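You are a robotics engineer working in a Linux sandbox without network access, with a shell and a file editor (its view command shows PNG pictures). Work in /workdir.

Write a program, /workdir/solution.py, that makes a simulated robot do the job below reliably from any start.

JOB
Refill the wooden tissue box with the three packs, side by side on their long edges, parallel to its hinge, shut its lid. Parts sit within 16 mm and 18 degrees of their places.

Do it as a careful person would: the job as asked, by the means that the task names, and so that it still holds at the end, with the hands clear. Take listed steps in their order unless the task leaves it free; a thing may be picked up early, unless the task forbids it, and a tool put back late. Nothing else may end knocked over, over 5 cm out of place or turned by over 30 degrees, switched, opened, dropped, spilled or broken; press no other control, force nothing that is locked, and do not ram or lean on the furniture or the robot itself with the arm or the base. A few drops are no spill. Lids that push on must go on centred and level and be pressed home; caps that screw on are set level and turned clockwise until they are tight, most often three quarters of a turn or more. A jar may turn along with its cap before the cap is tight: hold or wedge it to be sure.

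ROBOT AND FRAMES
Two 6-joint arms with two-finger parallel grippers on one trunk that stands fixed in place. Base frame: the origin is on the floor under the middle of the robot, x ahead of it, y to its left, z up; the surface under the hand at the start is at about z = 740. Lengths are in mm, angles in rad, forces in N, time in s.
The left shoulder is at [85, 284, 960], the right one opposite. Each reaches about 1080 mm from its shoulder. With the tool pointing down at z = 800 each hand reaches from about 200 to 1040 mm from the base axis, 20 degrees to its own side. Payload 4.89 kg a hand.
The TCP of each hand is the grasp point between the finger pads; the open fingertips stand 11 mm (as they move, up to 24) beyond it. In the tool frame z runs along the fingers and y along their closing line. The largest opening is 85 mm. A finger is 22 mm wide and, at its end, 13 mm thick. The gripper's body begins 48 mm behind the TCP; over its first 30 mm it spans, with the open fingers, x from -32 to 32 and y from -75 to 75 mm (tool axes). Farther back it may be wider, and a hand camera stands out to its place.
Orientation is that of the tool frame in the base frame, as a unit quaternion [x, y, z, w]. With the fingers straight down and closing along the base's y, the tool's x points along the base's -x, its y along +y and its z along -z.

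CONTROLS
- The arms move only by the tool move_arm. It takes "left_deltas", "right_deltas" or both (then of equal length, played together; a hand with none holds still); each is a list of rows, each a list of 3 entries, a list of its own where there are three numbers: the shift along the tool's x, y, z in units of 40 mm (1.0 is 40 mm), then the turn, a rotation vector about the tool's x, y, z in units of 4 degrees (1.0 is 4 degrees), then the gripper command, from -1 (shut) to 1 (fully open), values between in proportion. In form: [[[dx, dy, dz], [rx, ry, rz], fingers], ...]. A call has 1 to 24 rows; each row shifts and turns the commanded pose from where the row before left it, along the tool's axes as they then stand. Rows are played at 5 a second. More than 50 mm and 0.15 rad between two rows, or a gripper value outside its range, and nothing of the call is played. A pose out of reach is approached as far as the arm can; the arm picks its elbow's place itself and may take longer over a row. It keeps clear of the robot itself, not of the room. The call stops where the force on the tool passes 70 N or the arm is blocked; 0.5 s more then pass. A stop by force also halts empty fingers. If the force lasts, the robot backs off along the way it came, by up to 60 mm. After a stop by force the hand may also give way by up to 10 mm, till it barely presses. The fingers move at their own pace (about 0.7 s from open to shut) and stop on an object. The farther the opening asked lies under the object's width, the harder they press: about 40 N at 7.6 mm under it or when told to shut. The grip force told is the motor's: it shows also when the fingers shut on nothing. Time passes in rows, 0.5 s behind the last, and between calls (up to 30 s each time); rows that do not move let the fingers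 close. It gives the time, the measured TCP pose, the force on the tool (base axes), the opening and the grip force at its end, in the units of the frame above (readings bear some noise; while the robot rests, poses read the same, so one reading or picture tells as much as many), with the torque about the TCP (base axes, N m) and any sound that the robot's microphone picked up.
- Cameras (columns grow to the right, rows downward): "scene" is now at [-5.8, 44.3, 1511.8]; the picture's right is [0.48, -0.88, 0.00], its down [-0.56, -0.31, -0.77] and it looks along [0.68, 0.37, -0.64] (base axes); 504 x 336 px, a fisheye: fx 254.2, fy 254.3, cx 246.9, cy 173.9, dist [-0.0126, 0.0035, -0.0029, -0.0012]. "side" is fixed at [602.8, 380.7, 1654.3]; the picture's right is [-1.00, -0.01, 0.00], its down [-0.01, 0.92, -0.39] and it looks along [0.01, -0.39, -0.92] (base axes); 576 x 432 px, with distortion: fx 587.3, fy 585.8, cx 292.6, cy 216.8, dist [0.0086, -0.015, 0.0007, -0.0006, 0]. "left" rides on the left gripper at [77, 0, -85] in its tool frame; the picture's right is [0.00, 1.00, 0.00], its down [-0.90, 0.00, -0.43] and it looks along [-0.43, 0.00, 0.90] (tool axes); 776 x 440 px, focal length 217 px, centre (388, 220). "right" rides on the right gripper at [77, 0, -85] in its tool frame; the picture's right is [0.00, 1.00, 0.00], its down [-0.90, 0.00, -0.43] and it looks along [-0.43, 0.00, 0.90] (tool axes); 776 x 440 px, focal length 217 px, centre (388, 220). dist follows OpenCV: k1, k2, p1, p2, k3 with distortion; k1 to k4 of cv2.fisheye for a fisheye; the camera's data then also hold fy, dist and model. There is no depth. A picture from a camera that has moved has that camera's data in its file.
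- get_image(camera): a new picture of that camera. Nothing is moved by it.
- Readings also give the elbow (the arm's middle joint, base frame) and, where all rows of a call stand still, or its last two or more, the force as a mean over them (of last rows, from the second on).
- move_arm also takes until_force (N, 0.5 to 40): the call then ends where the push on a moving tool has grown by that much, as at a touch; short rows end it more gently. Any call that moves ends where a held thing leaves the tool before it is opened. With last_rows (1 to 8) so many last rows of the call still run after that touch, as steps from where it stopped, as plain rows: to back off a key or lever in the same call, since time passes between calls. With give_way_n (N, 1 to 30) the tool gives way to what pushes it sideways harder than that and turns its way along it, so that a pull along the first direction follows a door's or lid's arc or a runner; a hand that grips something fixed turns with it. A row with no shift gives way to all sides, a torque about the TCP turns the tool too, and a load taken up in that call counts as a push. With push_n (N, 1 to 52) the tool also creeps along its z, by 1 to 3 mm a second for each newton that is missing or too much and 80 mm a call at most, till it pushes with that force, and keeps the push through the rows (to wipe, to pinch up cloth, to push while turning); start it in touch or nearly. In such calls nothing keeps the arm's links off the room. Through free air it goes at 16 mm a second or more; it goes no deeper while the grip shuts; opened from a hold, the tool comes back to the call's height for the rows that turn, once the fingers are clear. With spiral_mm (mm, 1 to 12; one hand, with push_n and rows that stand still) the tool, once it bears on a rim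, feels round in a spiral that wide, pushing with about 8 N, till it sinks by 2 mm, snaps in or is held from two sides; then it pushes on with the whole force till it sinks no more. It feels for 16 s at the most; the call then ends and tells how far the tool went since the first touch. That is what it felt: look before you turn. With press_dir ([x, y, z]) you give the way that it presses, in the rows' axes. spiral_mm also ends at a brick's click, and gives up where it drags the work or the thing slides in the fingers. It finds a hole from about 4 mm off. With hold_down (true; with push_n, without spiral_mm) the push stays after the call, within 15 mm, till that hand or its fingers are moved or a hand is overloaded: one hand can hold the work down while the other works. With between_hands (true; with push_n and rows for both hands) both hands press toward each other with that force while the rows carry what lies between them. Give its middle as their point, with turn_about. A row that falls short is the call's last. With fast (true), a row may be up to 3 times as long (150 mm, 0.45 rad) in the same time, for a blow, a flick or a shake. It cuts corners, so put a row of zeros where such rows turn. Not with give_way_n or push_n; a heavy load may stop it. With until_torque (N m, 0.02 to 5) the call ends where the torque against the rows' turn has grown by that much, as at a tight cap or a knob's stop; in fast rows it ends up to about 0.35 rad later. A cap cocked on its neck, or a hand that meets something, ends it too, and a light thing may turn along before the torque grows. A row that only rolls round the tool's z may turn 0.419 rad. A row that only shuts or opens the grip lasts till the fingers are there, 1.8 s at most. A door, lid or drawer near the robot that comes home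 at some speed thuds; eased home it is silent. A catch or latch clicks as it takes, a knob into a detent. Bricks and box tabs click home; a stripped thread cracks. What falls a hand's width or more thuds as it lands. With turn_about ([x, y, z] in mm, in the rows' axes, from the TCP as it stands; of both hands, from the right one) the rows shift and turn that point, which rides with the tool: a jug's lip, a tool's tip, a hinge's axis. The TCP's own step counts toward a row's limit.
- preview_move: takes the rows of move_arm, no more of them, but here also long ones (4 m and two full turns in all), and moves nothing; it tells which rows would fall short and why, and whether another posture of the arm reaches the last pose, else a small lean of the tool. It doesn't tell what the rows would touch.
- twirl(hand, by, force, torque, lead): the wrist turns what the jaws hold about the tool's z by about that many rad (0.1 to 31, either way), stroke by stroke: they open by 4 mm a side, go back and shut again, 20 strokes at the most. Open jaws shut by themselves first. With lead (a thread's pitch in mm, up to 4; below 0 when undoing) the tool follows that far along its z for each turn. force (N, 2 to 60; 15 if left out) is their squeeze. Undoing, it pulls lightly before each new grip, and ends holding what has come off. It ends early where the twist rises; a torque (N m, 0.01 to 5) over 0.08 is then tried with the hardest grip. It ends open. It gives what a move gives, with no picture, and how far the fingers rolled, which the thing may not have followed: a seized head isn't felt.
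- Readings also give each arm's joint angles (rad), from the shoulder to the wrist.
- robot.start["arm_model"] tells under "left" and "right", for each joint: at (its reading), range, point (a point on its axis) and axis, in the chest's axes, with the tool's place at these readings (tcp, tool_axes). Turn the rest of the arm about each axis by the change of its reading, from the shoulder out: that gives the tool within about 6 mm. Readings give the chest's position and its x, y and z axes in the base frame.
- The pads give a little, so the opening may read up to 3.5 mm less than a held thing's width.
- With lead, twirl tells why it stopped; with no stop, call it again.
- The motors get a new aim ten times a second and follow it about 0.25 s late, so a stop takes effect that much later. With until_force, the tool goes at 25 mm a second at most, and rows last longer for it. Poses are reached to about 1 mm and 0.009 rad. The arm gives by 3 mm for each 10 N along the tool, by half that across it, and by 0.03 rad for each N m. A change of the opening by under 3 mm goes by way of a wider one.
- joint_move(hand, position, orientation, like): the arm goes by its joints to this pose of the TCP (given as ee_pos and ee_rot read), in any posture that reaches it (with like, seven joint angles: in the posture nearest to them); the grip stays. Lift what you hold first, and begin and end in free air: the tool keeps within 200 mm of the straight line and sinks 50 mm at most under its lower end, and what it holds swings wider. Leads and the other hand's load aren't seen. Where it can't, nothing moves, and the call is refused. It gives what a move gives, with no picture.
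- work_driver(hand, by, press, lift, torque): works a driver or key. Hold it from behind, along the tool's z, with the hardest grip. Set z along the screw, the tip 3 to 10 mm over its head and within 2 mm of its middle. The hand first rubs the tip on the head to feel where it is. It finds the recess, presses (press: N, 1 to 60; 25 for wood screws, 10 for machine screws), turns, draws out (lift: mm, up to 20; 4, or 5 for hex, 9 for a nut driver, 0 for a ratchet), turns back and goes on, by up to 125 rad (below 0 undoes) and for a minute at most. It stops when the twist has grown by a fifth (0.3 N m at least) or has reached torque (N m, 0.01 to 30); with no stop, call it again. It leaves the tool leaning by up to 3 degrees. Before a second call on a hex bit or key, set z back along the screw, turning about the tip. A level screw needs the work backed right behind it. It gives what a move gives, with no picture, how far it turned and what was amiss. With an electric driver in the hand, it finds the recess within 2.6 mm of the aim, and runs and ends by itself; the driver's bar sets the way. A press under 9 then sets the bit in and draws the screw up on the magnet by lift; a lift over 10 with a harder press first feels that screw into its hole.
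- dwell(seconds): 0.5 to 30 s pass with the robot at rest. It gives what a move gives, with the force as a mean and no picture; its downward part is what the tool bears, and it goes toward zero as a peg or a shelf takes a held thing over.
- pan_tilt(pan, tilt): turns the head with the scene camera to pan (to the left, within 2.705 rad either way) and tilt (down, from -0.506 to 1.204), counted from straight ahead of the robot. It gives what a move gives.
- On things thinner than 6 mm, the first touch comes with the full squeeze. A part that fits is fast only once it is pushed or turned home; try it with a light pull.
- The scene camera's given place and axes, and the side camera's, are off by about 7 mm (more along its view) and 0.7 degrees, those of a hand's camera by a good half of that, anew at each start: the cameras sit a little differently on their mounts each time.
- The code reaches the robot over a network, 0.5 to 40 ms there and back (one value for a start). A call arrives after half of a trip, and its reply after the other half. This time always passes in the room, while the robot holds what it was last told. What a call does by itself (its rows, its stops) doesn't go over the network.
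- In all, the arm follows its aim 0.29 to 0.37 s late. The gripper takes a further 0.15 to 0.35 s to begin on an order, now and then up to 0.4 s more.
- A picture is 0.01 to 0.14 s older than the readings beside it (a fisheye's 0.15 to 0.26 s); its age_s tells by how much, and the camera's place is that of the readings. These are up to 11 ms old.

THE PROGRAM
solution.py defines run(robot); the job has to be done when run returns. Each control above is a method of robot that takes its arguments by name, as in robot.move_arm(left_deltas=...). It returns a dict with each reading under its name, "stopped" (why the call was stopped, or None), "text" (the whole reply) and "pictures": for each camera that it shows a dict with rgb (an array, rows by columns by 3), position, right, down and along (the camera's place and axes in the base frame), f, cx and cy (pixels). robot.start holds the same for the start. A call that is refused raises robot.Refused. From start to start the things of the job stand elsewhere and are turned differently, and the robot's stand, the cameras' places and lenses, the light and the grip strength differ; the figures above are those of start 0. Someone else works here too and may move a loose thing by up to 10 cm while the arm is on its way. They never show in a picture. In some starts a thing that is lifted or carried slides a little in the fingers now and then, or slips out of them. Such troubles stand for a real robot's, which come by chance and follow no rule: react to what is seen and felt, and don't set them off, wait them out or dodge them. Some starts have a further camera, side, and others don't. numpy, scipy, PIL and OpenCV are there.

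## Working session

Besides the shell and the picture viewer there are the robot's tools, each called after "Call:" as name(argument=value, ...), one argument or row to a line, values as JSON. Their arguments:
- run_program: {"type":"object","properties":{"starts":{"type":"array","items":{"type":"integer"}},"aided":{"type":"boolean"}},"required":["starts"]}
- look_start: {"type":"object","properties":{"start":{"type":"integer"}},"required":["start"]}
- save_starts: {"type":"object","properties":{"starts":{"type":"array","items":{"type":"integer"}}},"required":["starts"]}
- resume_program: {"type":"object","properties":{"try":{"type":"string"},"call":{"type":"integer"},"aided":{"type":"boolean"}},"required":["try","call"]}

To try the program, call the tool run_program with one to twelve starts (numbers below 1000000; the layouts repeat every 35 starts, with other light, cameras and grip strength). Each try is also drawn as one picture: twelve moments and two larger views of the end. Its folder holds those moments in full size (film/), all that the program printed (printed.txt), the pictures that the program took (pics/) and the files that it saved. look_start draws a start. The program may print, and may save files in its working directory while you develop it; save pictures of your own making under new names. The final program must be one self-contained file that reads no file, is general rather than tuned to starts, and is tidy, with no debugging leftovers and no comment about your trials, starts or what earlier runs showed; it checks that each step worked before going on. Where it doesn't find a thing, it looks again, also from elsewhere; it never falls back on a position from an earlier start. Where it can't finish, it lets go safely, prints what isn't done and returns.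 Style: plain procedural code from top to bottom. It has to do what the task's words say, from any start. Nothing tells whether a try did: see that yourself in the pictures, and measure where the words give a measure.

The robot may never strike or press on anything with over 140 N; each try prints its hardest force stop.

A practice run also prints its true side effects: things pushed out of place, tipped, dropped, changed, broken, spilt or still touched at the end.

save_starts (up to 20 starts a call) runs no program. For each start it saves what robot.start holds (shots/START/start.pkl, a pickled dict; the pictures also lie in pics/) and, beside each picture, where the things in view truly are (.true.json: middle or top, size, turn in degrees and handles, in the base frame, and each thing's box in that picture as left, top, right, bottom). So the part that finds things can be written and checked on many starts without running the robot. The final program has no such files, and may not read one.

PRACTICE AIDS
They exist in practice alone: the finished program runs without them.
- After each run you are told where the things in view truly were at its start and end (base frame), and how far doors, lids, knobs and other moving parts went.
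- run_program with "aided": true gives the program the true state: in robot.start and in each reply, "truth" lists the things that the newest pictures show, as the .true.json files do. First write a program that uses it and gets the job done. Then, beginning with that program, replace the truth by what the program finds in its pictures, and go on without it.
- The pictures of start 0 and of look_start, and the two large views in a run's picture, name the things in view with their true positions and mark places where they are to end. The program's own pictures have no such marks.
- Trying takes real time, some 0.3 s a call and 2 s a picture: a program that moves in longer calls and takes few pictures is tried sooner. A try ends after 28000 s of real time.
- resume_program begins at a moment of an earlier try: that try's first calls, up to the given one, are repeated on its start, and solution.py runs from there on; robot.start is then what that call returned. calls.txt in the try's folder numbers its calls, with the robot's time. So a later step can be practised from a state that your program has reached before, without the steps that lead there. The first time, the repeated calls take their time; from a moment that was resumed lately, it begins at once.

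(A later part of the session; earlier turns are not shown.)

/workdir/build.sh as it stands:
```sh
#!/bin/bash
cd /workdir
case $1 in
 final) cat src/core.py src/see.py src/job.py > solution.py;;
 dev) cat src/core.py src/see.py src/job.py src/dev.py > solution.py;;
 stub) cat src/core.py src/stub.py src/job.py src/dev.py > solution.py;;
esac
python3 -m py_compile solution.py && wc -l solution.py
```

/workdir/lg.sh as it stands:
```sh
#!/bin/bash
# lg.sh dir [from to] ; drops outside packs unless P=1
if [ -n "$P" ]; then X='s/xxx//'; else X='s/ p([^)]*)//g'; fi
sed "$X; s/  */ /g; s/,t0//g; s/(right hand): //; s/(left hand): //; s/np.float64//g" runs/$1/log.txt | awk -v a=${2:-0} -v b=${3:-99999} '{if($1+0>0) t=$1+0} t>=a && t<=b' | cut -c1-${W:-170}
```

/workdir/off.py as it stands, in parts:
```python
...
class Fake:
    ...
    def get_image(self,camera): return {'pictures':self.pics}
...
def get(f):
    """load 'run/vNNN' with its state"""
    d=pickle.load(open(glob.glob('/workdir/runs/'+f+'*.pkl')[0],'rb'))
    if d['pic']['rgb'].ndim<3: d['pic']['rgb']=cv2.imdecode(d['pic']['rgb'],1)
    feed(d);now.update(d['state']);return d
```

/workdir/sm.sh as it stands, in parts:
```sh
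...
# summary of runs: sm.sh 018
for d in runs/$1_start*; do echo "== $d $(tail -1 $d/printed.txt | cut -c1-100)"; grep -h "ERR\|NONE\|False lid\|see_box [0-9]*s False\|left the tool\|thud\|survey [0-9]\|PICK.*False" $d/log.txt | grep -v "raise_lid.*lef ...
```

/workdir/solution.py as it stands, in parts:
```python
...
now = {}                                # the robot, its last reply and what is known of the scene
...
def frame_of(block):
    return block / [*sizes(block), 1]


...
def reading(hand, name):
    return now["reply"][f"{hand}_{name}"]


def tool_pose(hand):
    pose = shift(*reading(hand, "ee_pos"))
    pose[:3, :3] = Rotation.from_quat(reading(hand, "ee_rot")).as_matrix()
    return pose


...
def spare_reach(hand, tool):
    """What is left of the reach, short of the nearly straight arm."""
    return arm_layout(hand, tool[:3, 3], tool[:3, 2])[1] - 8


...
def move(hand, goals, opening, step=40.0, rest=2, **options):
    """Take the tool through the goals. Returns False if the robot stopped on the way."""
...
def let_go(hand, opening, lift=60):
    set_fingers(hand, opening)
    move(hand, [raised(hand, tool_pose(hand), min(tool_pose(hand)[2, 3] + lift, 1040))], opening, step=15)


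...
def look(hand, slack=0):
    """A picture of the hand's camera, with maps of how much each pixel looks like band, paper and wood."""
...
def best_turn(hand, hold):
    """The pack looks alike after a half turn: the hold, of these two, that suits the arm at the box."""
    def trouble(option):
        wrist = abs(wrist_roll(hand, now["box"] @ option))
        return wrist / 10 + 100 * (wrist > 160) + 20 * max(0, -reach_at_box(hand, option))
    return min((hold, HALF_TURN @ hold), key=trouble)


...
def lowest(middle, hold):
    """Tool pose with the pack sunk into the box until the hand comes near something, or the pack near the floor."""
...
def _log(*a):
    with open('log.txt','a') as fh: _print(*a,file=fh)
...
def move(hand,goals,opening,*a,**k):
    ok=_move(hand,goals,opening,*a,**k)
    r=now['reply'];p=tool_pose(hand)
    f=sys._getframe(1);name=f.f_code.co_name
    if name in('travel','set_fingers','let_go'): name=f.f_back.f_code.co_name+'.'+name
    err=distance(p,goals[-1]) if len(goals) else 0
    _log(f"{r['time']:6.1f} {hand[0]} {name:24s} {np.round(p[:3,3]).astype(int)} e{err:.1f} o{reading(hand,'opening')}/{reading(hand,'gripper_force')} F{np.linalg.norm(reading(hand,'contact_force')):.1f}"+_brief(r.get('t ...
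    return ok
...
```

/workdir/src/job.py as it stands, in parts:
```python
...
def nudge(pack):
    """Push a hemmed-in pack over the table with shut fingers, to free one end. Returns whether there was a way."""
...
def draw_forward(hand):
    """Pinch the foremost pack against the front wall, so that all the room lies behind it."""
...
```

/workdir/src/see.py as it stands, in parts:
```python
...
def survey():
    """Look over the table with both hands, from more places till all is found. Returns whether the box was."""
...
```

Call:
run_program(
  starts=[59,60,61,62,64,65],
  aided=true,
)

```text
start 59: the program ran to its end; ended at 382 s after 144 calls; force stops 0; side effects: none; picture: runs/023_start59/film.png
truly, at the start (base frame, mm): wooden tissue box middle [868.0, -148.0, 786.0], turned -10.0 degrees; tissue pack middle [823.0, 191.0, 780.0], turned 83.0 degrees; tissue pack middle [802.0, 25.0, 776.0], turned 108.0 degrees; tissue pack middle [931.0, 187.0, 780.0], turned -90.0 degrees; tissue box lid middle [867.0, -152.0, 829.0], turned to -0.0 degrees (shut 0.0, open 104.0); yellow dish cloth middle [896.0, -414.0, 762.0]; bamboo linen crate middle [900.0, -440.0, 765.0], turned -90.0 degrees; red checked tea towel middle [840.0, 538.0, 759.0]; blue stock tray middle [865.0, 187.0, 748.0], turned -90.0 degrees
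truly, at the end (base frame, mm): wooden tissue box middle [866.0, -139.0, 786.0], turned -10.0 degrees; tissue pack middle [865.0, -136.0, 781.0], turned -10.0 degrees; tissue pack middle [871.0, -104.0, 781.0], turned 170.0 degrees; tissue pack middle [856.0, -175.0, 781.0], turned -12.0 degrees; red checked tea towel middle [840.0, 538.0, 759.0]
truly, parts that move: tissue box lid turns from 0 (shut) to 104 (open) degrees: -0 at the start, -0 to 104 on the way, -0 at the end
Done: the three packs are in the box and its lid is shut.

start 60: the program ran to its end; ended at 429 s after 149 calls; force stops 0; side effects: none; picture: runs/023_start60/film.png
truly, at the start (base frame, mm): wooden tissue box middle [820.0, -170.0, 786.0], turned 56.0 degrees; tissue pack middle [722.0, 13.0, 776.0], turned -147.0 degrees; tissue pack middle [777.0, 207.0, 780.0], turned -114.0 degrees; tissue pack middle [855.0, 5.0, 776.0], turned 2.0 degrees; blue stock tray middle [777.0, 207.0, 748.0], turned -114.0 degrees; tissue box lid middle [823.0, -173.0, 829.0], turned to -0.0 degrees (shut 0.0, open 104.0)
truly, at the end (base frame, mm): wooden tissue box middle [808.0, -165.0, 786.0], turned 57.0 degrees; tissue pack middle [785.0, -150.0, 781.0], turned -123.0 degrees; tissue pack middle [812.0, -170.0, 781.0], turned -124.0 degrees; tissue pack middle [842.0, -189.0, 781.0], turned 57.0 degrees; red checked tea towel middle [790.0, 538.0, 759.0]; yellow dish cloth middle [846.0, -414.0, 762.0]; bamboo linen crate middle [850.0, -440.0, 765.0], turned -90.0 degrees
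truly, parts that move: tissue box lid turns from 0 (shut) to 104 (open) degrees: -0 at the start, -0 to 104 on the way, -0 at the end
Done: the three packs are in the box and its lid is shut.

start 61: the program ran to its end; ended at 137 s after 55 calls; force stops 0; side effects: none; picture: runs/023_start61/film.png
truly, at the start (base frame, mm): wooden tissue box middle [833.0, -208.0, 786.0], turned 16.0 degrees; tissue pack middle [719.0, -6.0, 776.0], turned -64.0 degrees; tissue pack middle [875.0, 104.0, 780.0], turned -104.0 degrees; tissue pack middle [939.0, 88.0, 780.0], turned -104.0 degrees; tissue box lid middle [834.0, -212.0, 829.0], turned to -0.0 degrees (shut 0.0, open 104.0)
truly, at the end (base frame, mm): wooden tissue box middle [926.0, -219.0, 786.0], turned 17.0 degrees; tissue pack middle [940.0, -195.0, 798.0], turned 138.0 degrees; tissue pack middle [875.0, 104.0, 780.0], turned -104.0 degrees; tissue pack middle [939.0, 88.0, 780.0], turned -104.0 degrees; red checked tea towel middle [840.0, 438.0, 759.0]
truly, parts that move: tissue box lid turns from 0 (shut) to 104 (open) degrees: -0 at the start, -0 to 104 on the way, 104 at the end
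Not done: 0 of 3 packs are in place and the job is not finished: no further pack could be found and gripped.

start 62: the program ran to its end; ended at 904 s after 298 calls; force stops 0; side effects: none; picture: runs/023_start62/film.png
truly, at the start (base frame, mm): wooden tissue box middle [728.0, -278.0, 786.0], turned -73.0 degrees; tissue pack middle [641.0, -33.0, 776.0], turned 106.0 degrees; tissue pack middle [737.0, 48.0, 780.0], turned -98.0 degrees; tissue pack middle [947.0, -124.0, 776.0], turned -120.0 degrees; tissue box lid middle [724.0, -279.0, 829.0], turned to -0.0 degrees (shut 0.0, open 104.0); red checked tea towel middle [740.0, 388.0, 759.0]; blue stock tray middle [778.0, 47.0, 748.0], turned -98.0 degrees; pale divider middle [953.0, 260.0, 774.0], turned -90.0 degrees; yellow dish cloth middle [796.0, -564.0, 762.0]; dark end board middle [985.0, 260.0, 782.0], turned -90.0 degrees; bamboo linen crate middle [800.0, -590.0, 765.0], turned -90.0 degrees
truly, at the end (base frame, mm): wooden tissue box middle [733.0, -275.0, 786.0], turned -73.0 degrees; tissue pack middle [757.0, -91.0, 793.0], turned 83.0 degrees; tissue pack middle [767.0, -263.0, 781.0], turned 107.0 degrees; tissue pack middle [736.0, -272.0, 781.0], turned 107.0 degrees; red checked tea towel middle [740.0, 388.0, 759.0]; yellow dish cloth middle [796.0, -564.0, 762.0]; bamboo linen crate middle [800.0, -590.0, 765.0], turned -90.0 degrees; tissue box lid middle [795.0, -255.0, 884.0], turned to 104.0 degrees (shut 0.0, open 104.0)
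truly, parts that move: tissue box lid turns from 0 (shut) to 104 (open) degrees: -0 at the start, -0 to 104 on the way, 104 at the end
Not done: 2 of 3 packs are in place and the job is not finished: the packs did not go in.

start 64: the program ran to its end; ended at 233 s after 97 calls; force stops 0; side effects: none; picture: runs/023_start64/film.png
truly, at the start (base frame, mm): wooden tissue box middle [726.0, -114.0, 786.0], turned -39.0 degrees; tissue pack middle [673.0, 93.0, 780.0], turned -74.0 degrees; tissue pack middle [750.0, 101.0, 780.0], turned 141.0 degrees; tissue pack middle [923.0, 89.0, 776.0], turned -107.0 degrees; red checked tea towel middle [740.0, 438.0, 759.0]; tissue box lid middle [723.0, -117.0, 829.0], turned to -0.0 degrees (shut 0.0, open 104.0); blue stock tray middle [736.0, 111.0, 748.0], turned -74.0 degrees
truly, at the end (base frame, mm): wooden tissue box middle [732.0, -104.0, 786.0], turned -38.0 degrees; tissue pack middle [731.0, -99.0, 781.0], turned 141.0 degrees; tissue pack middle [753.0, -75.0, 781.0], turned 141.0 degrees; tissue pack middle [710.0, -128.0, 781.0], turned 142.0 degrees; red checked tea towel middle [740.0, 438.0, 759.0]; yellow dish cloth middle [796.0, -514.0, 762.0]; bamboo linen crate middle [800.0, -540.0, 765.0], turned -90.0 degrees
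truly, parts that move: tissue box lid turns from 0 (shut) to 104 (open) degrees: -0 at the start, -0 to 104 on the way, -0 at the end
Done: the three packs are in the box and its lid is shut.

start 65: the program ran to its end; ended at 574 s after 213 calls; force stops 0; side effects: none; picture: runs/023_start65/film.png
truly, at the start (base frame, mm): wooden tissue box middle [791.0, -190.0, 786.0], turned -161.0 degrees; tissue pack middle [764.0, 139.0, 780.0], turned -84.0 degrees; tissue pack middle [827.0, -38.0, 776.0], turned 4.0 degrees; tissue pack middle [983.0, -29.0, 776.0], turned 103.0 degrees; tissue box lid middle [790.0, -186.0, 829.0], turned to -0.0 degrees (shut 0.0, open 104.0)
truly, at the end (base frame, mm): wooden tissue box middle [800.0, -204.0, 786.0], turned -159.0 degrees; tissue pack middle [799.0, -210.0, 781.0], turned -159.0 degrees; tissue pack middle [811.0, -240.0, 781.0], turned 21.0 degrees; tissue pack middle [785.0, -175.0, 781.0], turned 20.0 degrees; red checked tea towel middle [790.0, 488.0, 759.0]; yellow dish cloth middle [846.0, -464.0, 762.0]; bamboo linen crate middle [850.0, -490.0, 765.0], turned -90.0 degrees
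truly, parts that move: tissue box lid turns from 0 (shut) to 104 (open) degrees: -0 at the start, -0 to 104 on the way, -0 at the end
Done: the three packs are in the box and its lid is shut.
```

```bash
cd /workdir && cat > ev.sh <<'E'
#!/bin/bash
# events of runs: ev.sh 023[_start61]
for d in runs/$1*; do echo "== $d $(tail -1 $d/printed.txt | cut -c1-100)"; grep -h "ERR\|NONE\|see_box [0-9]*s False\|left the tool\|DROPPED\|survey [0-9]\|PICK.*False\|draw_forward.let\|nudge.let\|STOP" $d/log.txt | grep -v "raise_lid.*left the tool\|deliberate\|v4 survey.*loose ([^)]*) ([^)]*) ([^)]*)$" | sed -E 's/  */ /g; s/,t0//g; /DROPPED/!s/ p\([^)]*\)//g; s/ box\([^)]*\) lid 104.0//; s/STOP row.*changed.*/STOP/; s/STOP.*left the.*/SLIP/' | cut -c1-${W:-150} | head -${H:-12}; done
E
chmod +x ev.sh; H=16 ./ev.sh 023
```

```text
== runs/023_start59 Done: the three packs are in the box and its lid is shut.
 DROPPED p(823,191,780,83) p(814,-8,776,116) p(931,187,780,-90)
 v12 survey 8s True (864,-149,832,-1) lid 104.0 in e2.5 loose (813,-9,778,-64,h73) (931,187,779,89,h73) (822,191,779,83,h73)
 DROPPED p(823,191,780,83) in(-1,-19,781,3) p(931,187,780,-90)
 DROPPED p(823,191,780,83) in(-1,-19,781,1) p(931,187,780,-90)
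 v33 see_load 0s (25,-1,60,-0,t21,h73) overlap 10.9 e5.1 ERR
 318.7 l stow [ 815 -173 911] e57.0 o32.1/25.3 F2.1 in(-2,3,781,1) in(-2,34,781,0) in(-4,-36,861,0,t9) STOP
== runs/023_start60 Done: the three packs are in the box and its lid is shut.
 DROPPED in(0,28,781,-1) p(777,207,780,-114) in(-2,-29,781,2)
 168.3 r pick [ 841 -185 842] e15.2 o60.1/0.2 F1.2 in(0,28,781,-1) in(-2,-29,781,2) STOP
 211.0 r pick [ 846 -174 842] e15.0 o60.1/0.2 F2.5 in(0,28,781,-1) in(-2,-29,781,2) STOP
 242.7 r pick [ 831 -197 842] e15.5 o60.1/0.6 F2.8 in(0,28,781,-1) in(-2,-29,781,2) STOP
 271.5 r pick [ 824 -210 842] e15.4 o60.1/0.4 F1.1 in(0,28,781,-1) in(-2,-29,781,2) STOP
 304.6 r pick [ 854 -162 841] e14.7 o60.1/0.1 F1.3 in(0,28,781,-1) in(-2,-29,781,2) STOP
 329.2 r pick [ 819 -221 842] e15.2 o60.1/0.4 F2.0 in(0,28,781,-1) in(-2,-29,781,2) STOP
 353.4 r draw_forward.let_go [ 853 -194 886] e0.6 o44.9/0.0 F1.8 in(-0,28,781,0) in(-2,-42,781,0) 
== runs/023_start61 Not done: 0 of 3 packs are in place and the job is not finished: no further pack could be found and 
 DROPPED in(20,19,798,-59,t90) p(875,104,780,-104) p(939,88,780,-104)
 v14 survey 5s True (927,-221,832,1) lid 104.0 in (20,19,-34,-4,h106) e2.6 loose (874,104,781,76,h73) (938,88,781,76,h73)
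 v17 survey 6s True (927,-221,832,1) lid 104.0 in (21,19,-34,-3,h106) e2.7 loose (874,103,781,76,h73) (938,88,780,75,h73)
== runs/023_start62 Not done: 2 of 3 packs are in place and the job is not finished: the packs did not go in.
 103.0 r stow [ 733 -276 830] e5.7 o32.0/34.1 F1.2 in(-0,9,790,0,t17) STOP
 DROPPED p(603,-64,756,66,t90) in(-1,20,781,0) p(947,-124,776,-120)
 v17 survey 7s True (732,-276,832,-7) lid 104.0 in (-1,21,-51,-1,h73) e1.5 loose (947,-125,777,60,h73) (603,-65,758,66,h32)
 PICK right (603,-65,758,66,h32) False
 233.0 r lower_onto [ 737 -104 866] e1.1 o63.9/0.0 F1.0 in(-2,36,781,0) in(-2,4,781,0) SLIP
 234.0 r lower_onto [ 737 -104 865] e46.5 o63.9/0.2 F0.9 in(-2,36,781,0) in(-2,4,781,0) STOP
 v27 survey 4s True (732,-276,832,-7) lid 104.0 in (-1,5,-51,0,h73) (-0,35,-51,0,h73) e0.8 loose (757,-92,794,-88,h106)
 PICK right (757,-92,794,-88,h106) False
 v28 see_pack 0s NONE
 v31 survey 4s True (732,-276,832,-7) lid 104.0 in (-1,5,-51,-0,h73) (-0,37,-51,0,h73) e1.4 loose (757,-92,793,-87,h106)
 PICK right (757,-92,793,-87,h106) False
 v32 see_pack 0s NONE
 v35 survey 4s True (732,-276,832,-7) lid 104.0 in (-1,4,-51,0,h73) (-1,35,-51,-0,h73) e1.4 loose (757,-91,794,-89,h106)
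 PICK right (757,-91,794,-89,h106) False
 v36 see_pack 0s NONE
 v39 survey 4s True (732,-276,832,-7) lid 104.0 in (-1,5,-51,-0,h73) (-1,35,-51,-0,h73) e1.4 loose (757,-92,793,-88,h106)
== runs/023_start64 Done: the three packs are in the box and its lid is shut.
 v8 see_pack 2s (756,100,774,-39,t5,h73) e8.5 ERR all (673,93,779,-74,h73) (756,100,774,-39,t5,h73) (921,90,779,72,h73)
 DROPPED p(673,93,780,-74) in(-1,13,784,0,t9) p(923,89,776,-107)
== runs/023_start65 Done: the three packs are in the box and its lid is shut.
 DROPPED p(764,139,780,-84) in(1,-17,781,1) p(983,-29,776,103)
 DROPPED p(764,139,780,-84) in(1,-17,781,0) p(983,-29,776,103)
 DROPPED p(767,95,789,-103,t10) in(2,22,781,1) p(983,-29,776,103)
 v25 survey 6s True (794,-190,832,2) lid 104.0 in (2,22,-51,1,h73) e0.9 loose (767,94,790,78,t10,h73) (983,-30,777,-76,h73)
 v26 see_pack 1s (769,104,779,78,h73) e13.7 ERR all (769,104,779,78,h73) (983,-30,777,-76,h73)
 PICK right (983,-30,777,-76,h73) False
 PICK right (983,-28,776,-77,h73) False
 PICK right (992,-28,775,-77,h73) False
 PICK left (1003,-24,775,-76,h73) False
 v39 see_load 1s (-5,-11,57,2,t36,h73) overlap 7.9 e16.4 ERR
 387.4 l lower_onto [987 9 823] e11.0 o32.1/19.6 F1.0 in(3,4,781,0) in(1,37,781,0) STOP
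 PICK left (1003,-21,776,-73,h73) False
 v43 see_load 0s (-17,-10,56,-0,t34,h73) overlap 13.9 e15.4 ERR
 438.1 l lower_onto [923 -74 827] e20.6 o32.2/15.8 F0.6 in(3,4,781,0) in(1,37,781,0) STOP
 472.3 r pick [951 -98 909] e5.9 o22.6/0.2 F0.8 in(3,4,781,0) in(1,37,781,0) SLIP
 v48 survey 6s True (796,-197,832,2) lid 104.0 in (2,6,-51,0,h73) (2,39,-51,-0,h73) e1.2 loose (961,-100,777,-89,h73)
```

```bash
cd /workdir && P=1 ./lg.sh 023_start65 268 480 | sed -E 's/ box\([^)]*\) lid 104.0//; s/ in\([^)]*\)//g' | grep -v "set_fingers\|see_box\|approach_box" | cut -c1-130
```

```text
 270.8 r stow.let_go [ 796 -183 927] e1.3 o39.6/0.0 F0.8 p(983,-29,776,103) 
 PICK right (983,-30,777,-76,h73) False
 281.7 r pick.travel [956 -37 880] e2.0 o60.0/0.1 F1.2 p(983,-29,776,103) 
 v31 see_pack 1s (983,-28,776,-77,h73) e0.9 all (983,-28,776,-77,h73)
 284.6 r pick [969 -32 846] e0.8 o60.0/0.1 F0.4 p(983,-29,776,103) 
 287.3 r pick [983 -29 813] e0.5 o60.0/0.0 F1.2 p(983,-29,776,103) 
 294.1 r pick.let_go [984 -28 873] e2.2 o60.0/0.2 F0.7 p(993,-27,776,103) 
 PICK right (983,-28,776,-77,h73) False
 307.9 r pick.travel [954 -20 877] e2.1 o60.0/0.1 F1.1 p(993,-27,776,103) 
 v33 see_pack 1s (993,-26,776,-76,h73) e1.5 all (993,-26,776,-76,h73)
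 317.4 r pick.travel [971 -61 877] e0.9 o60.0/0.2 F1.1 p(993,-27,776,103) 
 v34 see_pack 1s (992,-28,775,-77,h73) e1.5 all (992,-28,775,-77,h73)
 320.5 r pick [982 -48 846] e0.6 o60.0/0.1 F1.3 p(993,-27,776,103) 
 323.1 r pick [995 -42 813] e0.2 o60.0/0.0 F0.6 p(993,-27,776,103) 
 330.5 r pick.let_go [996 -42 872] e3.3 o60.1/0.0 F1.5 p(1004,-23,776,104) 
 PICK right (992,-28,775,-77,h73) False
 347.1 r pick.travel [971 -70 879] e2.9 o60.1/0.1 F0.3 p(1004,-23,776,104) 
 v36 see_pack 2s (1003,-24,775,-76,h73) e1.7 all (1003,-24,775,-76,h73)
 364.4 r park.travel [ 522 -518 1029] e2.8 o85.0/0.1 F0.2 p(1004,-23,776,104) 
 PICK left (1003,-24,775,-76,h73) False
 371.4 l pick.travel [970 8 871] e2.3 o60.2/0.1 F1.0 p(1004,-23,776,104) 
 v38 see_pack 2s (1003,-21,777,-74,h73) e2.3 all (1003,-21,777,-74,h73)
 375.1 l pick [984 10 847] e0.8 o60.2/0.1 F0.9 p(1004,-23,776,104) 
 377.8 l pick [997 -5 816] e1.3 o60.2/0.1 F0.3 p(1004,-23,776,104) 
 382.1 l pick [998 -6 915] e2.8 o32.1/19.5 F1.6 p(1019,-22,873,107,t20) 
 v39 see_load 1s (-5,-11,57,2,t36,h73) overlap 7.9 e16.4 ERR
 384.5 l lower_onto [988 9 860] e1.1 o32.1/19.6 F0.8 p(1009,-7,819,108,t21) 
 387.4 l lower_onto [987 9 823] e11.0 o32.1/19.6 F1.0 p(1009,-7,781,108,t21) STOP row 12 the force on the to
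 392.0 l lower_onto.let_go [988 8 903] e1.1 o53.9/0.2 F0.5 p(1021,-3,776,108) 
 398.4 l park.travel [ 524 522 1031] e4.4 o85.2/0.0 F1.0 p(1021,-3,776,108) 
 410.7 r park.travel [ 521 -522 1031] e2.1 o85.3/0.1 F0.7 p(1021,-3,776,108) 
 PICK left (1003,-21,776,-73,h73) False
 416.8 l pick.travel [966 21 874] e3.0 o60.2/0.1 F0.4 p(1021,-3,776,108) 
 v41 see_pack 1s (1021,-2,776,-71,h73) e1.1 all (1021,-2,776,-71,h73)
 420.1 l pick.travel [982 56 876] e3.3 o60.2/0.1 F0.4 p(1021,-3,776,108) 
 v42 see_pack 2s (1023,-5,774,-71,h73) e3.8 all (1023,-5,774,-71,h73)
 423.6 l pick [996 36 845] e1.2 o60.2/0.1 F0.9 p(1021,-3,776,108) 
 426.3 l pick [1013 24 815] e1.0 o60.2/0.1 F0.6 p(1021,-3,776,108) 
 430.9 l pick [1013 24 913] e1.9 o32.2/16.0 F0.4 p(1036,-1,873,109,t19) 
 v43 see_load 0s (-17,-10,56,-0,t34,h73) overlap 13.9 e15.4 ERR
 433.7 l set_down.travel [924 -74 922] e0.9 o32.2/15.9 F0.9 p(939,-101,879,91,t20) 
 435.8 l lower_onto [923 -76 853] e1.7 o32.2/15.9 F0.9 p(938,-104,810,91,t20) 
 438.1 l lower_onto [923 -74 827] e20.6 o32.2/15.8 F0.6 p(938,-102,784,91,t20) STOP row 9 the force on the t
 442.8 l lower_onto.let_go [922 -75 907] e1.8 o54.2/0.0 F0.7 p(951,-101,776,91) 
 449.2 l park.travel [ 518 520 1028] e2.8 o85.2/0.0 F0.4 p(951,-101,776,91) 
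 PICK right (927,-116,785,90,h73) True
 461.9 r pick.travel [ 928 -124 893] e1.3 o59.8/0.1 F1.2 p(951,-101,776,91) 
 v45 see_pack 1s (952,-99,775,-89,h73) e2.3 all (952,-99,775,-89,h73)
 465.1 r pick [ 948 -107 850] e0.7 o59.8/0.1 F0.8 p(951,-101,776,91) 
 467.8 r pick [950 -99 813] e1.9 o59.8/0.1 F1.1 p(951,-101,776,91) 
 472.3 r pick [951 -98 909] e5.9 o22.6/0.2 F0.8 p(962,-100,776,91) STOP row 8 the held thing left the tool; 
 476.8 r pick.let_go [951 -98 970] e0.7 o60.0/0.0 F1.0 p(962,-100,776,91) 
```

```bash
cd /workdir && P=1 ./lg.sh 023_start62 95 110 | cut -c1-130;  P=1 ./lg.sh 023_start62 205 275 | sed -E 's/ box\([^)]*\) lid 104.0//; s/ in\([^)]*\)//g' | grep -v "see_box\|approach_box" | cut -c1-130; cat t6.py; cat off.py
```

```text
 95.6 r stow [ 718 -280 918] e0.8 o32.0/33.2 F1.0 box(736,-274,786,-73) lid 104.0 p(641,-33,776,106) in(-0,-19,876,0,t1) p(947,-12
 99.9 r stow [ 718 -280 838] e1.1 o32.0/33.3 F1.1 box(736,-274,786,-73) lid 104.0 p(641,-33,776,106) in(-0,-19,796,0,t1) p(947,-12
 103.0 r stow [ 733 -276 830] e5.7 o32.0/34.1 F1.2 box(735,-274,786,-73) lid 104.0 p(641,-33,776,106) in(-0,9,790,0,t17) p(947,-12
 105.2 r let_go.set_fingers [ 733 -276 830] e0.0 o39.6/0.0 F1.0 box(733,-275,786,-73) lid 104.0 p(641,-33,776,106) in(-1,14,784,0,
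 107.3 r stow.let_go [ 734 -276 898] e1.8 o39.6/0.1 F0.8 box(733,-275,786,-73) lid 104.0 p(641,-33,776,106) in(-1,20,781,0) p(947,
 109.7 r approach_box.travel [ 680 -292 976] e1.4 o59.9/0.0 F0.6 box(733,-275,786,-73) lid 104.0 p(641,-33,776,106) in(-1,20,781,0
 v12 see_box 2s True (733,-275,832,-7) lid 104.0 in (-1,21,-51,-0,h73) e0.4
 PICK right (640,-33,775,-74,h73) True
 214.1 r pick.travel [635 12 820] e2.1 o85.0/0.0 F0.8 p(603,-64,756,66,t90) 
 v23 see_pack 2s (604,-65,755,66,h32) e1.4 all (604,-65,755,66,h32)
 217.4 r pick [629 -10 793] e1.5 o85.0/0.0 F1.0 p(603,-64,756,66,t90) 
 220.1 r pick [619 -31 765] e1.1 o85.0/0.0 F0.9 p(603,-64,756,66,t90) 
 222.4 r pick.set_fingers [618 -31 766] e0.0 o72.8/27.7 F0.9 p(603,-65,756,66,t90) 
 224.5 r pick [618 -29 866] e2.0 o72.8/26.6 F0.6 p(603,-63,856,66,t90) 
 v24 see_load 1s (21,-1,34,-1,t41,h32) overlap 15.8 e1.5
 230.7 r set_down.travel [ 735 -105 936] e1.8 o72.8/26.8 F0.6 p(746,-105,898,-154,t90) 
 233.0 r lower_onto [ 737 -104 866] e1.1 o63.9/0.0 F1.0 p(758,-92,793,2,t90) STOP row 7 the held thing left
 234.0 r lower_onto [ 737 -104 865] e46.5 o63.9/0.2 F0.9 p(758,-92,793,92,t90) STOP row 3 the force on the 
 236.5 r let_go.set_fingers [ 738 -103 866] e0.0 o84.8/0.0 F1.0 p(757,-91,793,83,t90) 
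 238.8 r lower_onto.let_go [ 738 -104 946] e1.5 o84.8/0.0 F0.5 p(757,-91,793,83,t90) 
 250.1 r survey.travel [ 782 -151 1031] e2.3 o85.3/0.0 F0.4 p(757,-91,793,83,t90) 
 253.6 l survey.travel [ 780 229 1029] e1.6 o85.1/0.1 F0.7 p(757,-91,793,83,t90) 
 v27 survey 4s True (732,-276,832,-7) lid 104.0 in (-1,5,-51,0,h73) (-0,35,-51,0,h73) e0.8 loose (757,-92,794,-88,h106)
 261.0 l park.travel [ 524 521 1029] e4.5 o85.1/0.1 F0.8 p(757,-91,793,83,t90) 
 PICK right (757,-92,794,-88,h106) False
 266.7 r pick.travel [752 -18 898] e3.1 o59.9/0.0 F0.5 p(757,-91,793,83,t90) 
 v28 see_pack 0s NONE
exec(open('off.py').read())
ims=[]
for f in sys.argv[1:]:
    d=get(f);h=d['hand'];box,lid,T=true_things(d['truth'])
    _q=pack_quality
    def pack_quality(views,model,pose):
        r=_q(views,model,pose)
        if quality(views,model,pose)[0]>1: print('  ',round(scorer(views,model)(pose[None,None],FINE).item()),'%.2f %.2f'%quality(views,model,pose),'%.2f'%quality(views, {**model, 'stuff': (2 * model['stuff'] - 1) * [1, 0, 0]}, pose)[1],six(np.linalg.inv(now['box'])@pose),sizes(model['solids'][0]))
        return r
    if d['tag']=='see_pack': see_pack(h,d['pack'])
    else: see_box(h,d['load'])
    pack_quality=_q
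    print(now['lid'],lid,[ (np.linalg.inv(now['box'])@[*t['centre'],1])[:3] for t in T],[t['tilt'] for t in T])
    v=look(h);ims.append(draw(v,[(box_model(now['lid']),now['box'],(255,0,0))]+[(pack_model(sizes(p)),frame_of(p),(0,0,255)) for p in known_packs()],(218,558,20,360),2))
tile(ims,2)
"""offline harness"""
import pickle,glob,time,sys,json
exec(open('/workdir/src/core.py').read()+open('/workdir/src/see.py').read())
np.set_printoptions(suppress=True,linewidth=200,precision=1)
class Fake:
    pics={}
    def get_image(self,camera): return {'pictures':self.pics}
now.update(robot=Fake(),reply={},box=None,lid=0.,packs=[],stowed=[],mount={h:np.eye(4) for h in SIDE})
def feed(d):
    h=d['hand'];Fake.pics[h]=d['pic']
    now['reply'].update({h+'_ee_pos':d['tool'][:3,3],h+'_ee_rot':Rotation.from_matrix(d['tool'][:3,:3]).as_quat(),h+'_opening':d['opening']})
    return h
def shot(k):
    d=pickle.load(open(f'/workdir/shots/{k}/start.pkl','rb'));Fake.pics=d['pictures'];now['reply']=d
    now.update(box=None,lid=0.,packs=[],stowed=[],mount={h:np.eye(4) for h in SIDE})
def true_things(things):
    box=None;lid=None;packs=[]
    for t in things:
        if t['name']=='wooden tissue box': box=shift(*t['centre'][:2],832)@turn(0,0,t['yaw'])
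        if t['name']=='tissue box lid': lid=t['now']
        if t['name']=='tissue pack': packs.append(t)
    return box,lid,packs
def six(p): return np.r_[p[:3,3],Rotation.from_matrix(p[:3,:3]).as_rotvec(degrees=True)]
def draw(view,items,crop=None,z=2):
    im=cv2.resize(view['rgb'][...,::-1].astype(np.uint8),None,fx=z,fy=z,interpolation=cv2.INTER_CUBIC)
    for model,pose,col in items:
        free=in_sight(view,pose[None],model['edges'].mean(1),model['solids'])[1][0]
        for e in model['edges'][free]:
            p=((project(view['lens']@pose,e)+.5)*z-.5)*16
            cv2.line(im,tuple(map(int,p[0])),tuple(map(int,(p[0]+p[1]*1.5)/2.5)),col,1,cv2.LINE_AA,4)
    return im if crop is None else im[crop[2]*z:crop[3]*z,crop[0]*z:crop[1]*z]
def tile(ims,n,name='pics/a.png'):
    ims=list(ims)
    while len(ims)%n: ims.append(ims[0]*0)
    cv2.imwrite('/workdir/'+name,np.vstack([np.hstack(ims[i:i+n]) for i in range(0,len(ims),n)]))
def get(f):
    """load 'run/vNNN' with its state"""
    d=pickle.load(open(glob.glob('/workdir/runs/'+f+'*.pkl')[0],'rb'))
    if d['pic']['rgb'].ndim<3: d['pic']['rgb']=cv2.imdecode(d['pic']['rgb'],1)
    feed(d);now.update(d['state']);return d
```

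```bash
cd /workdir && export OMP_NUM_THREADS=1 OPENBLAS_NUM_THREADS=1 && ./lg.sh 023_start62 84 96 | cut -c1-130; python3 t6.py 023_start62/v028 023_start64/v008 023_start65/v026 023_start61/v012 2>&1 | cut -c1-150 | tail -32
```

```text
 84.4 r pick [737 48 918] e1.4 o32.0/33.8 F0.4 box(736,-274,786,-73) lid 104.0 
 v9 see_load 1s (1,0,34,-1,t1,h73) overlap 25.3 e0.8
 92.5 r carry_to_box.travel [ 715 -280 923] e2.0 o32.0/33.7 F0.5 box(736,-274,786,-73) lid 104.0 in(-1,-22,881,-1,t1) 
 v10 see_load 0s (0,0,41,-0,t1,h73) overlap 18.7 e1.0
 v11 see_box 1s True (736,-274,832,-7) lid 104.0 in e0.3
 95.6 r stow [ 718 -280 918] e0.8 o32.0/33.2 F1.0 box(736,-274,786,-73) lid 104.0 in(-0,-19,876,0,t1) 
   769 1.78 0.35 0.90 [-113.8  180.8  -52.4    0.     0.   179.1] [53.  16.  36.5]
   1004 1.66 0.36 0.89 [-172.6  121.9  -49.9    3.1    9.8  144.7] [53.  16.  36.5]
   998 1.60 0.32 0.85 [-169.3  126.1  -52.9    0.     0.   145. ] [53.  16.  36.5]
   998 1.60 0.32 0.85 [-169.3  126.1  -52.9    0.     0.   145. ] [53.  16.  36.5]
   785 1.82 0.35 0.90 [-113.1  180.6  -53.4   -0.1    0.7  179.2] [53.  16.  36.5]
   785 1.82 0.35 0.90 [-113.1  180.9  -53.3    0.     0.   179.2] [53.  16.  36.5]
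   785 1.82 0.35 0.90 [-113.1  180.9  -53.3    0.     0.   179.2] [53.  16.  36.5]
   456 1.21 -0.14 0.35 [-185.5  132.5  -42.6    6.1   18.6  143.4] [36.5 16.  53. ]
   535 1.02 -0.22 0.25 [-122.8  184.1  -72.3   25.8    5.9 -174.6] [36.5 16.  53. ]
   799 1.85 0.35 0.90 [-113.4  181.2  -53.7   -0.2   -1.1  179.2] [53.  16.  36.5]
   769 1.78 0.35 0.90 [-113.8  180.8  -52.4    0.     0.   179.1] [53.  16.  36.5]
   769 1.78 0.35 0.90 [-113.8  180.8  -52.4    0.     0.   179.1] [53.  16.  36.5]
   971 1.56 0.33 0.88 [-108.9  183.1  -58.3   -4.3   -7.4  179.5] [53.  16.  36.5]
   971 1.56 0.33 0.88 [-108.9  183.1  -58.3   -4.3   -7.4  179.5] [53.  16.  36.5]
104.0 104.0 [array([-169.2,  126.2,  -52. ]), array([-114. ,  180.6,  -52. ]), array([ 28.6, 279.3, -56. ])] [0, 0, 0]
   977 1.60 0.19 0.73 [ -78.7 -284.6  -52.8   -0.    -0.  -122. ] [53.  16.  36.5]
   977 1.60 0.19 0.73 [ -78.7 -284.6  -52.8   -0.    -0.  -122. ] [53.  16.  36.5]
   977 1.60 0.19 0.73 [ -78.7 -284.6  -52.8   -0.    -0.  -122. ] [53.  16.  36.5]
   796 1.84 0.20 0.75 [ -74.5 -277.8  -43.9    8.3    7.  -122.5] [53.  16.  36.5]
   977 1.60 0.19 0.73 [ -78.7 -284.6  -52.8   -0.    -0.  -122. ] [53.  16.  36.5]
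   977 1.60 0.19 0.73 [ -78.7 -284.6  -52.8   -0.    -0.  -122. ] [53.  16.  36.5]
   855 1.64 -0.05 0.63 [ -70.6 -272.4  -54.6   -9.9   -4.2 -122.3] [36.5 16.  53. ]
   823 1.30 -0.06 0.65 [ -69.3 -270.8  -39.4   -0.    -0.  -123.1] [36.5 16.  53. ]
   855 1.64 -0.05 0.63 [ -70.6 -272.4  -54.6   -9.9   -4.2 -122.3] [36.5 16.  53. ]
104.0 104.0 [array([ -74. , -276.3,  -43. ]), array([  1. ,  21.1, -51. ]), array([-233.5,  -85. ,  -56. ])] [10, 0, 0]
   876 1.47 0.05 0.76 [ 21.6  20.4 -39.    0.2   0.4  -3.7] [36.5 16.  53. ]
   959 1.40 0.04 0.76 [ 20.4  19.  -34.5   0.    0.   -3.8] [36.5 16.  53. ]
   959 1.40 0.04 0.76 [ 20.4  19.  -34.5   0.    0.   -3.8] [36.5 16.  53. ]
   887 1.44 0.05 0.76 [ 20.9  20.2 -38.5   0.8  -0.2 176.4] [36.5 16.  53. ]
   920 1.34 0.02 0.75 [ 20.2  18.5 -34.5   0.    0.  175.1] [36.5 16.  53. ]
   920 1.34 0.02 0.75 [ 20.2  18.5 -34.5   0.    0.  175.1] [36.5 16.  53. ]
104.0 104.0 [array([ 20.5,  18.6, -34. ]), array([ 48.1, 323.3, -52. ]), array([104.4, 288.9, -52. ])] [90, 0, 0]
```

View /workdir/pics/a.png

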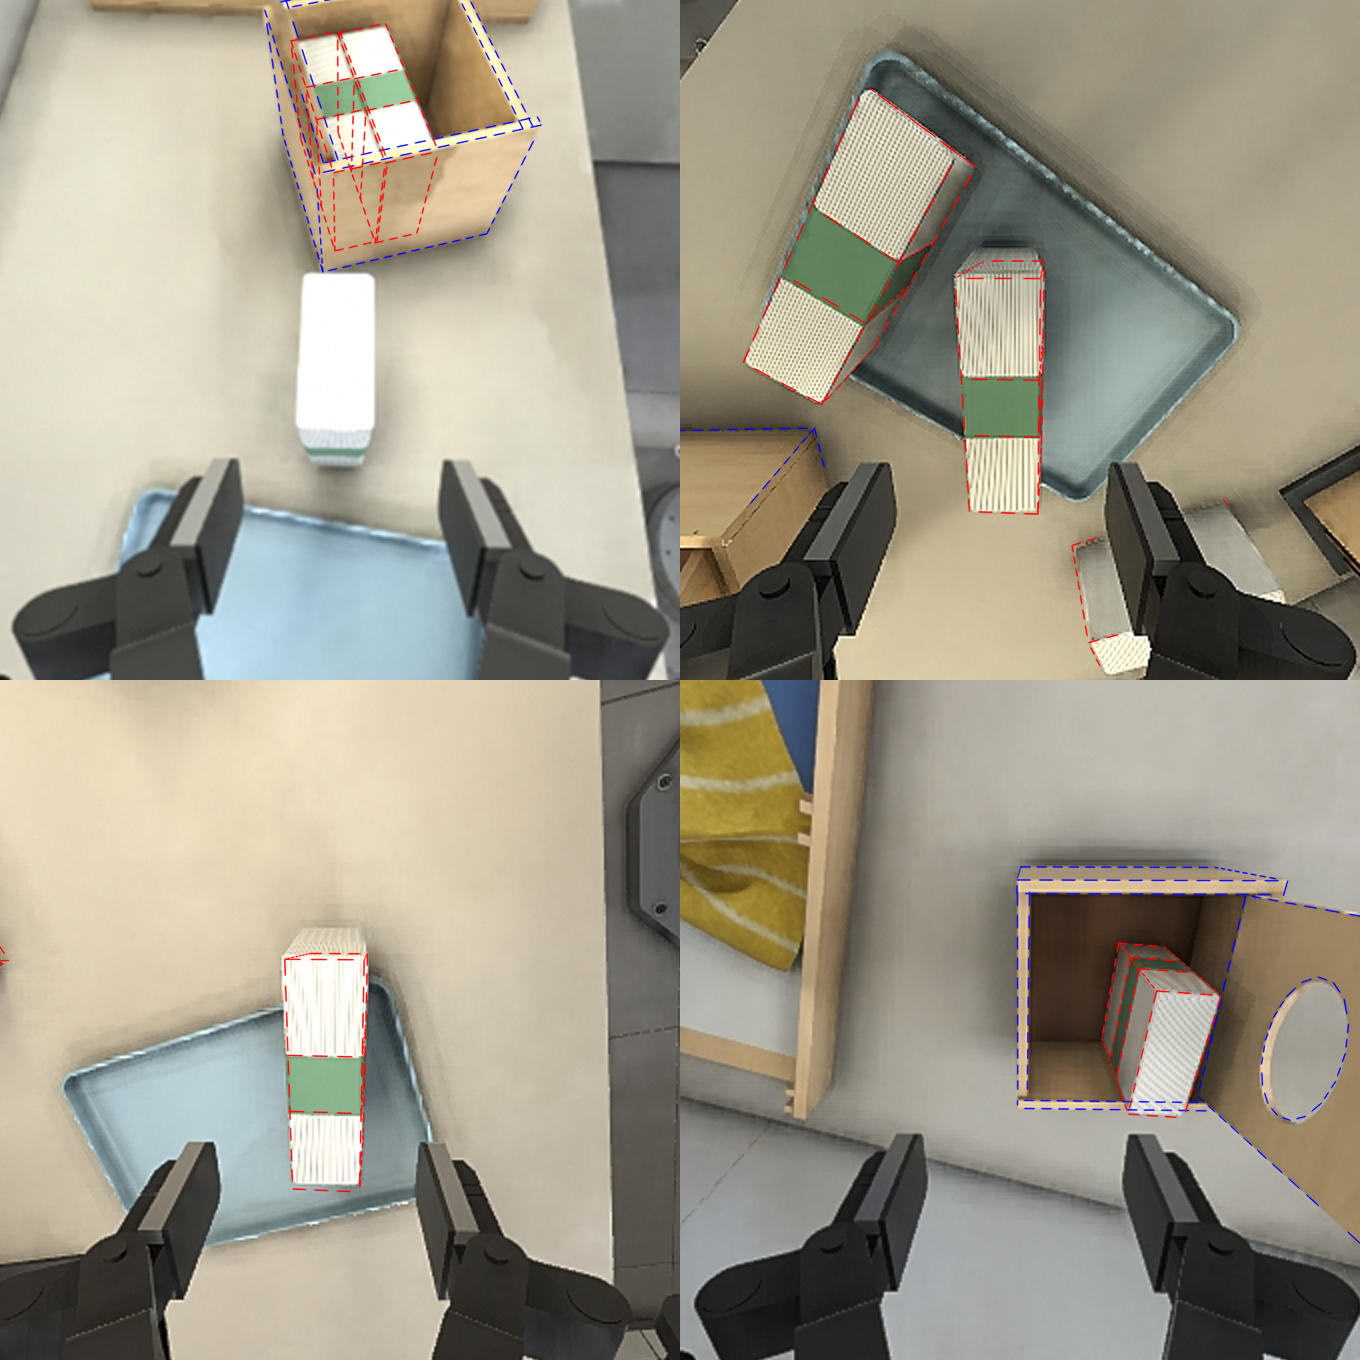

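```bash
cd /workdir && export OMP_NUM_THREADS=1 OPENBLAS_NUM_THREADS=1 && awk '{t=$0} /9[0-9]\.[0-9]|10[0-4]\.[0-9]/' runs/023_start62/calls.txt | cut -c1-150 | head; for d in runs/023_*; do grep -h -B1 -A1 "let_go.set_fingers.*o\(39\|40\).*in(" $d/log.txt | head -3 | sed -E 's/ p\([^)]*\)//g; s/  */ /g' | cut -c1-130; done
```

```text
39 90.8 s move_arm
40 92.5 s move_arm
41 92.5 s get_image
42 92.9 s get_image
43 95.6 s move_arm
44 99.9 s move_arm
45 103.0 s move_arm
78 190.4 s move_arm
79 193.9 s move_arm
80 196.4 s move_arm
 225.2 r stow [ 864 -143 835] e1.2 o31.9/20.2 F0.7 box(865,-147,786,-10,t0) lid 104.0 in(-2,17,799,0,t21) 
 227.5 r let_go.set_fingers [ 864 -143 835] e0.0 o40.0/0.2 F0.5 box(865,-147,786,-10,t0) lid 104.0 in(-2,27,781,-1,t0) 
 229.6 r stow.let_go [ 864 -142 906] e1.4 o40.0/0.0 F0.9 box(865,-147,786,-10,t0) lid 104.0 in(-2,27,781,-1,t0) 
 98.0 r stow [ 815 -169 835] e0.8 o32.0/36.2 F0.5 box(818,-170,786,58,t0) lid 104.0 in(-1,16,798,0,t20) 
 100.5 r let_go.set_fingers [ 815 -169 835] e0.0 o39.5/0.0 F0.9 box(818,-170,786,58,t0) lid 104.0 in(0,28,781,-1,t0) 
 102.6 r stow.let_go [ 814 -169 904] e0.4 o39.5/0.1 F0.5 box(818,-170,786,58,t0) lid 104.0 in(0,28,781,-1,t0) 
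 103.0 r stow [ 733 -276 830] e5.7 o32.0/34.1 F1.2 box(735,-274,786,-73,t0) lid 104.0 in(-0,9,790,0,t17) STOP row 10 (right hand):
 105.2 r let_go.set_fingers [ 733 -276 830] e0.0 o39.6/0.0 F1.0 box(733,-275,786,-73,t0) lid 104.0 in(-1,14,784,0,t11) 
 107.3 r stow.let_go [ 734 -276 898] e1.8 o39.6/0.1 F0.8 box(733,-275,786,-73,t0) lid 104.0 in(-1,20,781,0,t0) 
 91.8 r stow [ 732 -109 847] e0.6 o22.8/0.1 F0.8 box(726,-112,786,-39,t0) lid 104.0 in(-1,13,784,0,t9) STOP ): deliberate drop 
 94.0 r let_go.set_fingers [ 732 -109 847] e0.0 o40.1/0.3 F1.3 box(726,-112,786,-39,t0) lid 104.0 in(-1,8,782,0,t2) 
 96.2 r stow.let_go [ 732 -109 917] e1.0 o40.1/0.0 F0.6 box(726,-112,786,-39,t0) lid 104.0 in(-1,8,781,0,t0) 
 188.4 r stow [ 795 -192 838] e0.8 o32.1/15.8 F1.1 box(794,-189,786,-160,t0) lid 104.0 in(1,17,803,0,t20) 
 190.7 r let_go.set_fingers [ 795 -192 838] e0.0 o40.0/0.0 F0.8 box(794,-189,786,-160,t0) lid 104.0 in(2,22,781,1,t0) 
 192.8 r stow.let_go [ 795 -192 907] e0.8 o40.0/0.1 F0.4 box(794,-189,786,-160,t0) lid 104.0 in(2,22,781,1,t0) 
```

```bash
cd /workdir && export OMP_NUM_THREADS=1 OPENBLAS_NUM_THREADS=1 && python3 - <<'E'
exec(open('off.py').read())
d=get('023_start62/v011');np.set_printoptions(precision=5)
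hold=d['load']
open('src/x_force.py','w').write(f'''
def work():
    now['box']=np.array({now['box'].tolist()});now['lid']=104;hand='right'
    load=np.array({hold.tolist()});hold = best_turn(hand, np.linalg.inv(frame_of(load)))
    for m in (0,10,15,20,23,26,30):
        t=lowest(m,hold);move(hand,[t],23,step=5,rest=4);_log('F',m,np.round(now['box'][:3,:3].T@reading(hand,'mean force'),1),reading(hand,'torque'),np.round((np.linalg.inv(now['box'])@tool_pose(hand))[:3,3],1),round(spare_reach(hand,t)),reading(hand,'joint angles'))
    look(hand);now['robot'].get_image(camera='scene') if 0 else None
    let_go(hand,40,70)
''')
E
./build.sh dev && cat src/x_force.py >> solution.py
```

```text
1247 solution.py
```

Call:
resume_program(
  try="023_start62",
  call=44,
  aided=true,
)

```text
start 62: the program ran to its end; ended at 125 s after 13 calls; force stops 0; side effects: none; picture: runs/024_start62/film.png
truly, at the start (base frame, mm): wooden tissue box middle [728.0, -278.0, 786.0], turned -73.0 degrees; tissue pack middle [641.0, -33.0, 776.0], turned 106.0 degrees; tissue pack middle [737.0, 48.0, 780.0], turned -98.0 degrees; tissue pack middle [947.0, -124.0, 776.0], turned -120.0 degrees; tissue box lid middle [724.0, -279.0, 829.0], turned to -0.0 degrees (shut 0.0, open 104.0); red checked tea towel middle [740.0, 388.0, 759.0]; blue stock tray middle [778.0, 47.0, 748.0], turned -98.0 degrees; pale divider middle [953.0, 260.0, 774.0], turned -90.0 degrees; yellow dish cloth middle [796.0, -564.0, 762.0]; dark end board middle [985.0, 260.0, 782.0], turned -90.0 degrees; bamboo linen crate middle [800.0, -590.0, 765.0], turned -90.0 degrees
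truly, at the end (base frame, mm): wooden tissue box middle [734.0, -275.0, 786.0], turned -72.0 degrees; tissue pack middle [641.0, -33.0, 776.0], turned 106.0 degrees; tissue pack middle [763.0, -264.0, 781.0], turned 107.0 degrees; tissue pack middle [947.0, -124.0, 776.0], turned -120.0 degrees; red checked tea towel middle [740.0, 388.0, 759.0]; yellow dish cloth middle [796.0, -564.0, 762.0]; bamboo linen crate middle [800.0, -590.0, 765.0], turned -90.0 degrees; tissue box lid middle [796.0, -255.0, 884.0], turned to 104.0 degrees (shut 0.0, open 104.0)
truly, parts that move: tissue box lid turns from 0 (shut) to 104 (open) degrees: -0 at the start, -0 to 104 on the way, 104 at the end
Done: the three packs are in the box and its lid is shut.
```

```bash
cd /workdir && ./lg.sh 024_start62 | head -18
```

```text
 101.5 r work [ 726 -277 838] e0.4 o31.9/33.0 F0.7 box(735,-274,786,-72) lid 104.0 in(-1,-4,797,-1,t8) 
F 0 [ 0.1 0.2 -0.2] [0.02, -0.02, -0.01] [ 0.6 -10.5 6. ] 265 [-0.005, 0.579, 0.0, 1.686, 2.398, 1.518, 1.265]
 103.3 r work [ 729 -276 835] e0.8 o31.9/33.6 F0.3 box(735,-274,786,-72) lid 104.0 in(-1,3,795,0,t13) 
F 10 [-0.3 -0.1 -0.2] [-0.01, -0.02, 0.01] [ 0.5 -7.3 3.4] 281 [-0.014, 0.574, 0.0, 1.742, 2.522, 1.492, 1.26]
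 105.1 r work [ 732 -276 834] e0.7 o31.9/33.5 F1.1 box(735,-274,786,-72) lid 104.0 in(-1,7,794,0,t14) 
F 15 [-0.1 0.1 -0.2] [-0.01, 0.02, 0.02] [ 0.7 -4.1 2.5] 288 [-0.016, 0.578, 0.0, 1.756, 2.571, 1.484, 1.262]
 107.0 r work [ 734 -275 829] e1.0 o31.9/33.2 F1.1 box(735,-274,786,-72) lid 104.0 in(-1,11,790,-1,t17) 
F 20 [ 0.1 -0.1 -0.2] [0.0, 0.04, 0.0] [ 1.1 -2.1 -2.6] 296 [-0.019, 0.585, 0.0, 1.785, 2.651, 1.471, 1.269]
 108.8 r work [ 734 -275 829] e1.2 o31.9/34.0 F1.2 box(735,-274,786,-72) lid 104.0 in(-1,11,790,-1,t18) 
F 23 [-0.2 0.1 -0. ] [0.0, 0.02, -0.02] [ 1.1 -2.2 -2.6] 300 [-0.021, 0.585, 0.0, 1.794, 2.67, 1.468, 1.267]
 110.5 r work [ 735 -274 827] e1.1 o31.9/33.4 F0.6 box(735,-274,786,-72) lid 104.0 in(-1,14,788,0,t19) 
F 26 [-0.1 0.2 -0.3] [-0.01, -0.02, 0.0] [ 0.7 -0.8 -4.6] 304 [-0.026, 0.59, 0.0, 1.812, 2.719, 1.45, 1.26]
 112.3 r work [ 738 -274 828] e0.2 o31.9/33.0 F1.0 box(735,-274,786,-72) lid 104.0 in(-1,17,789,0,t21) 
F 30 [-0.1 0.1 -0.3] [-0.01, -0.02, -0.01] [ 0.9 2.2 -3.9] 306 [-0.028, 0.592, 0.0, 1.819, 2.752, 1.443, 1.26]
 115.0 r let_go.set_fingers [ 738 -274 828] e0.0 o39.6/0.1 F1.6 box(734,-275,786,-72) lid 104.0 in(-1,21,784,-1,t15) 
 117.1 r work.let_go [ 739 -273 898] e1.5 o40.3/0.0 F0.9 box(734,-275,786,-72) lid 104.0 in(-2,31,781,-1) 
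 118.8 l park.travel [ 520 521 1032] e2.1 o85.1/0.1 F0.4 box(734,-275,786,-72) lid 104.0 in(-2,31,781,-1) 
 125.4 r park.travel [ 518 -519 1032] e3.1 o85.3/0.0 F1.1 box(734,-275,786,-72) lid 104.0 in(-2,31,781,-1) 
```

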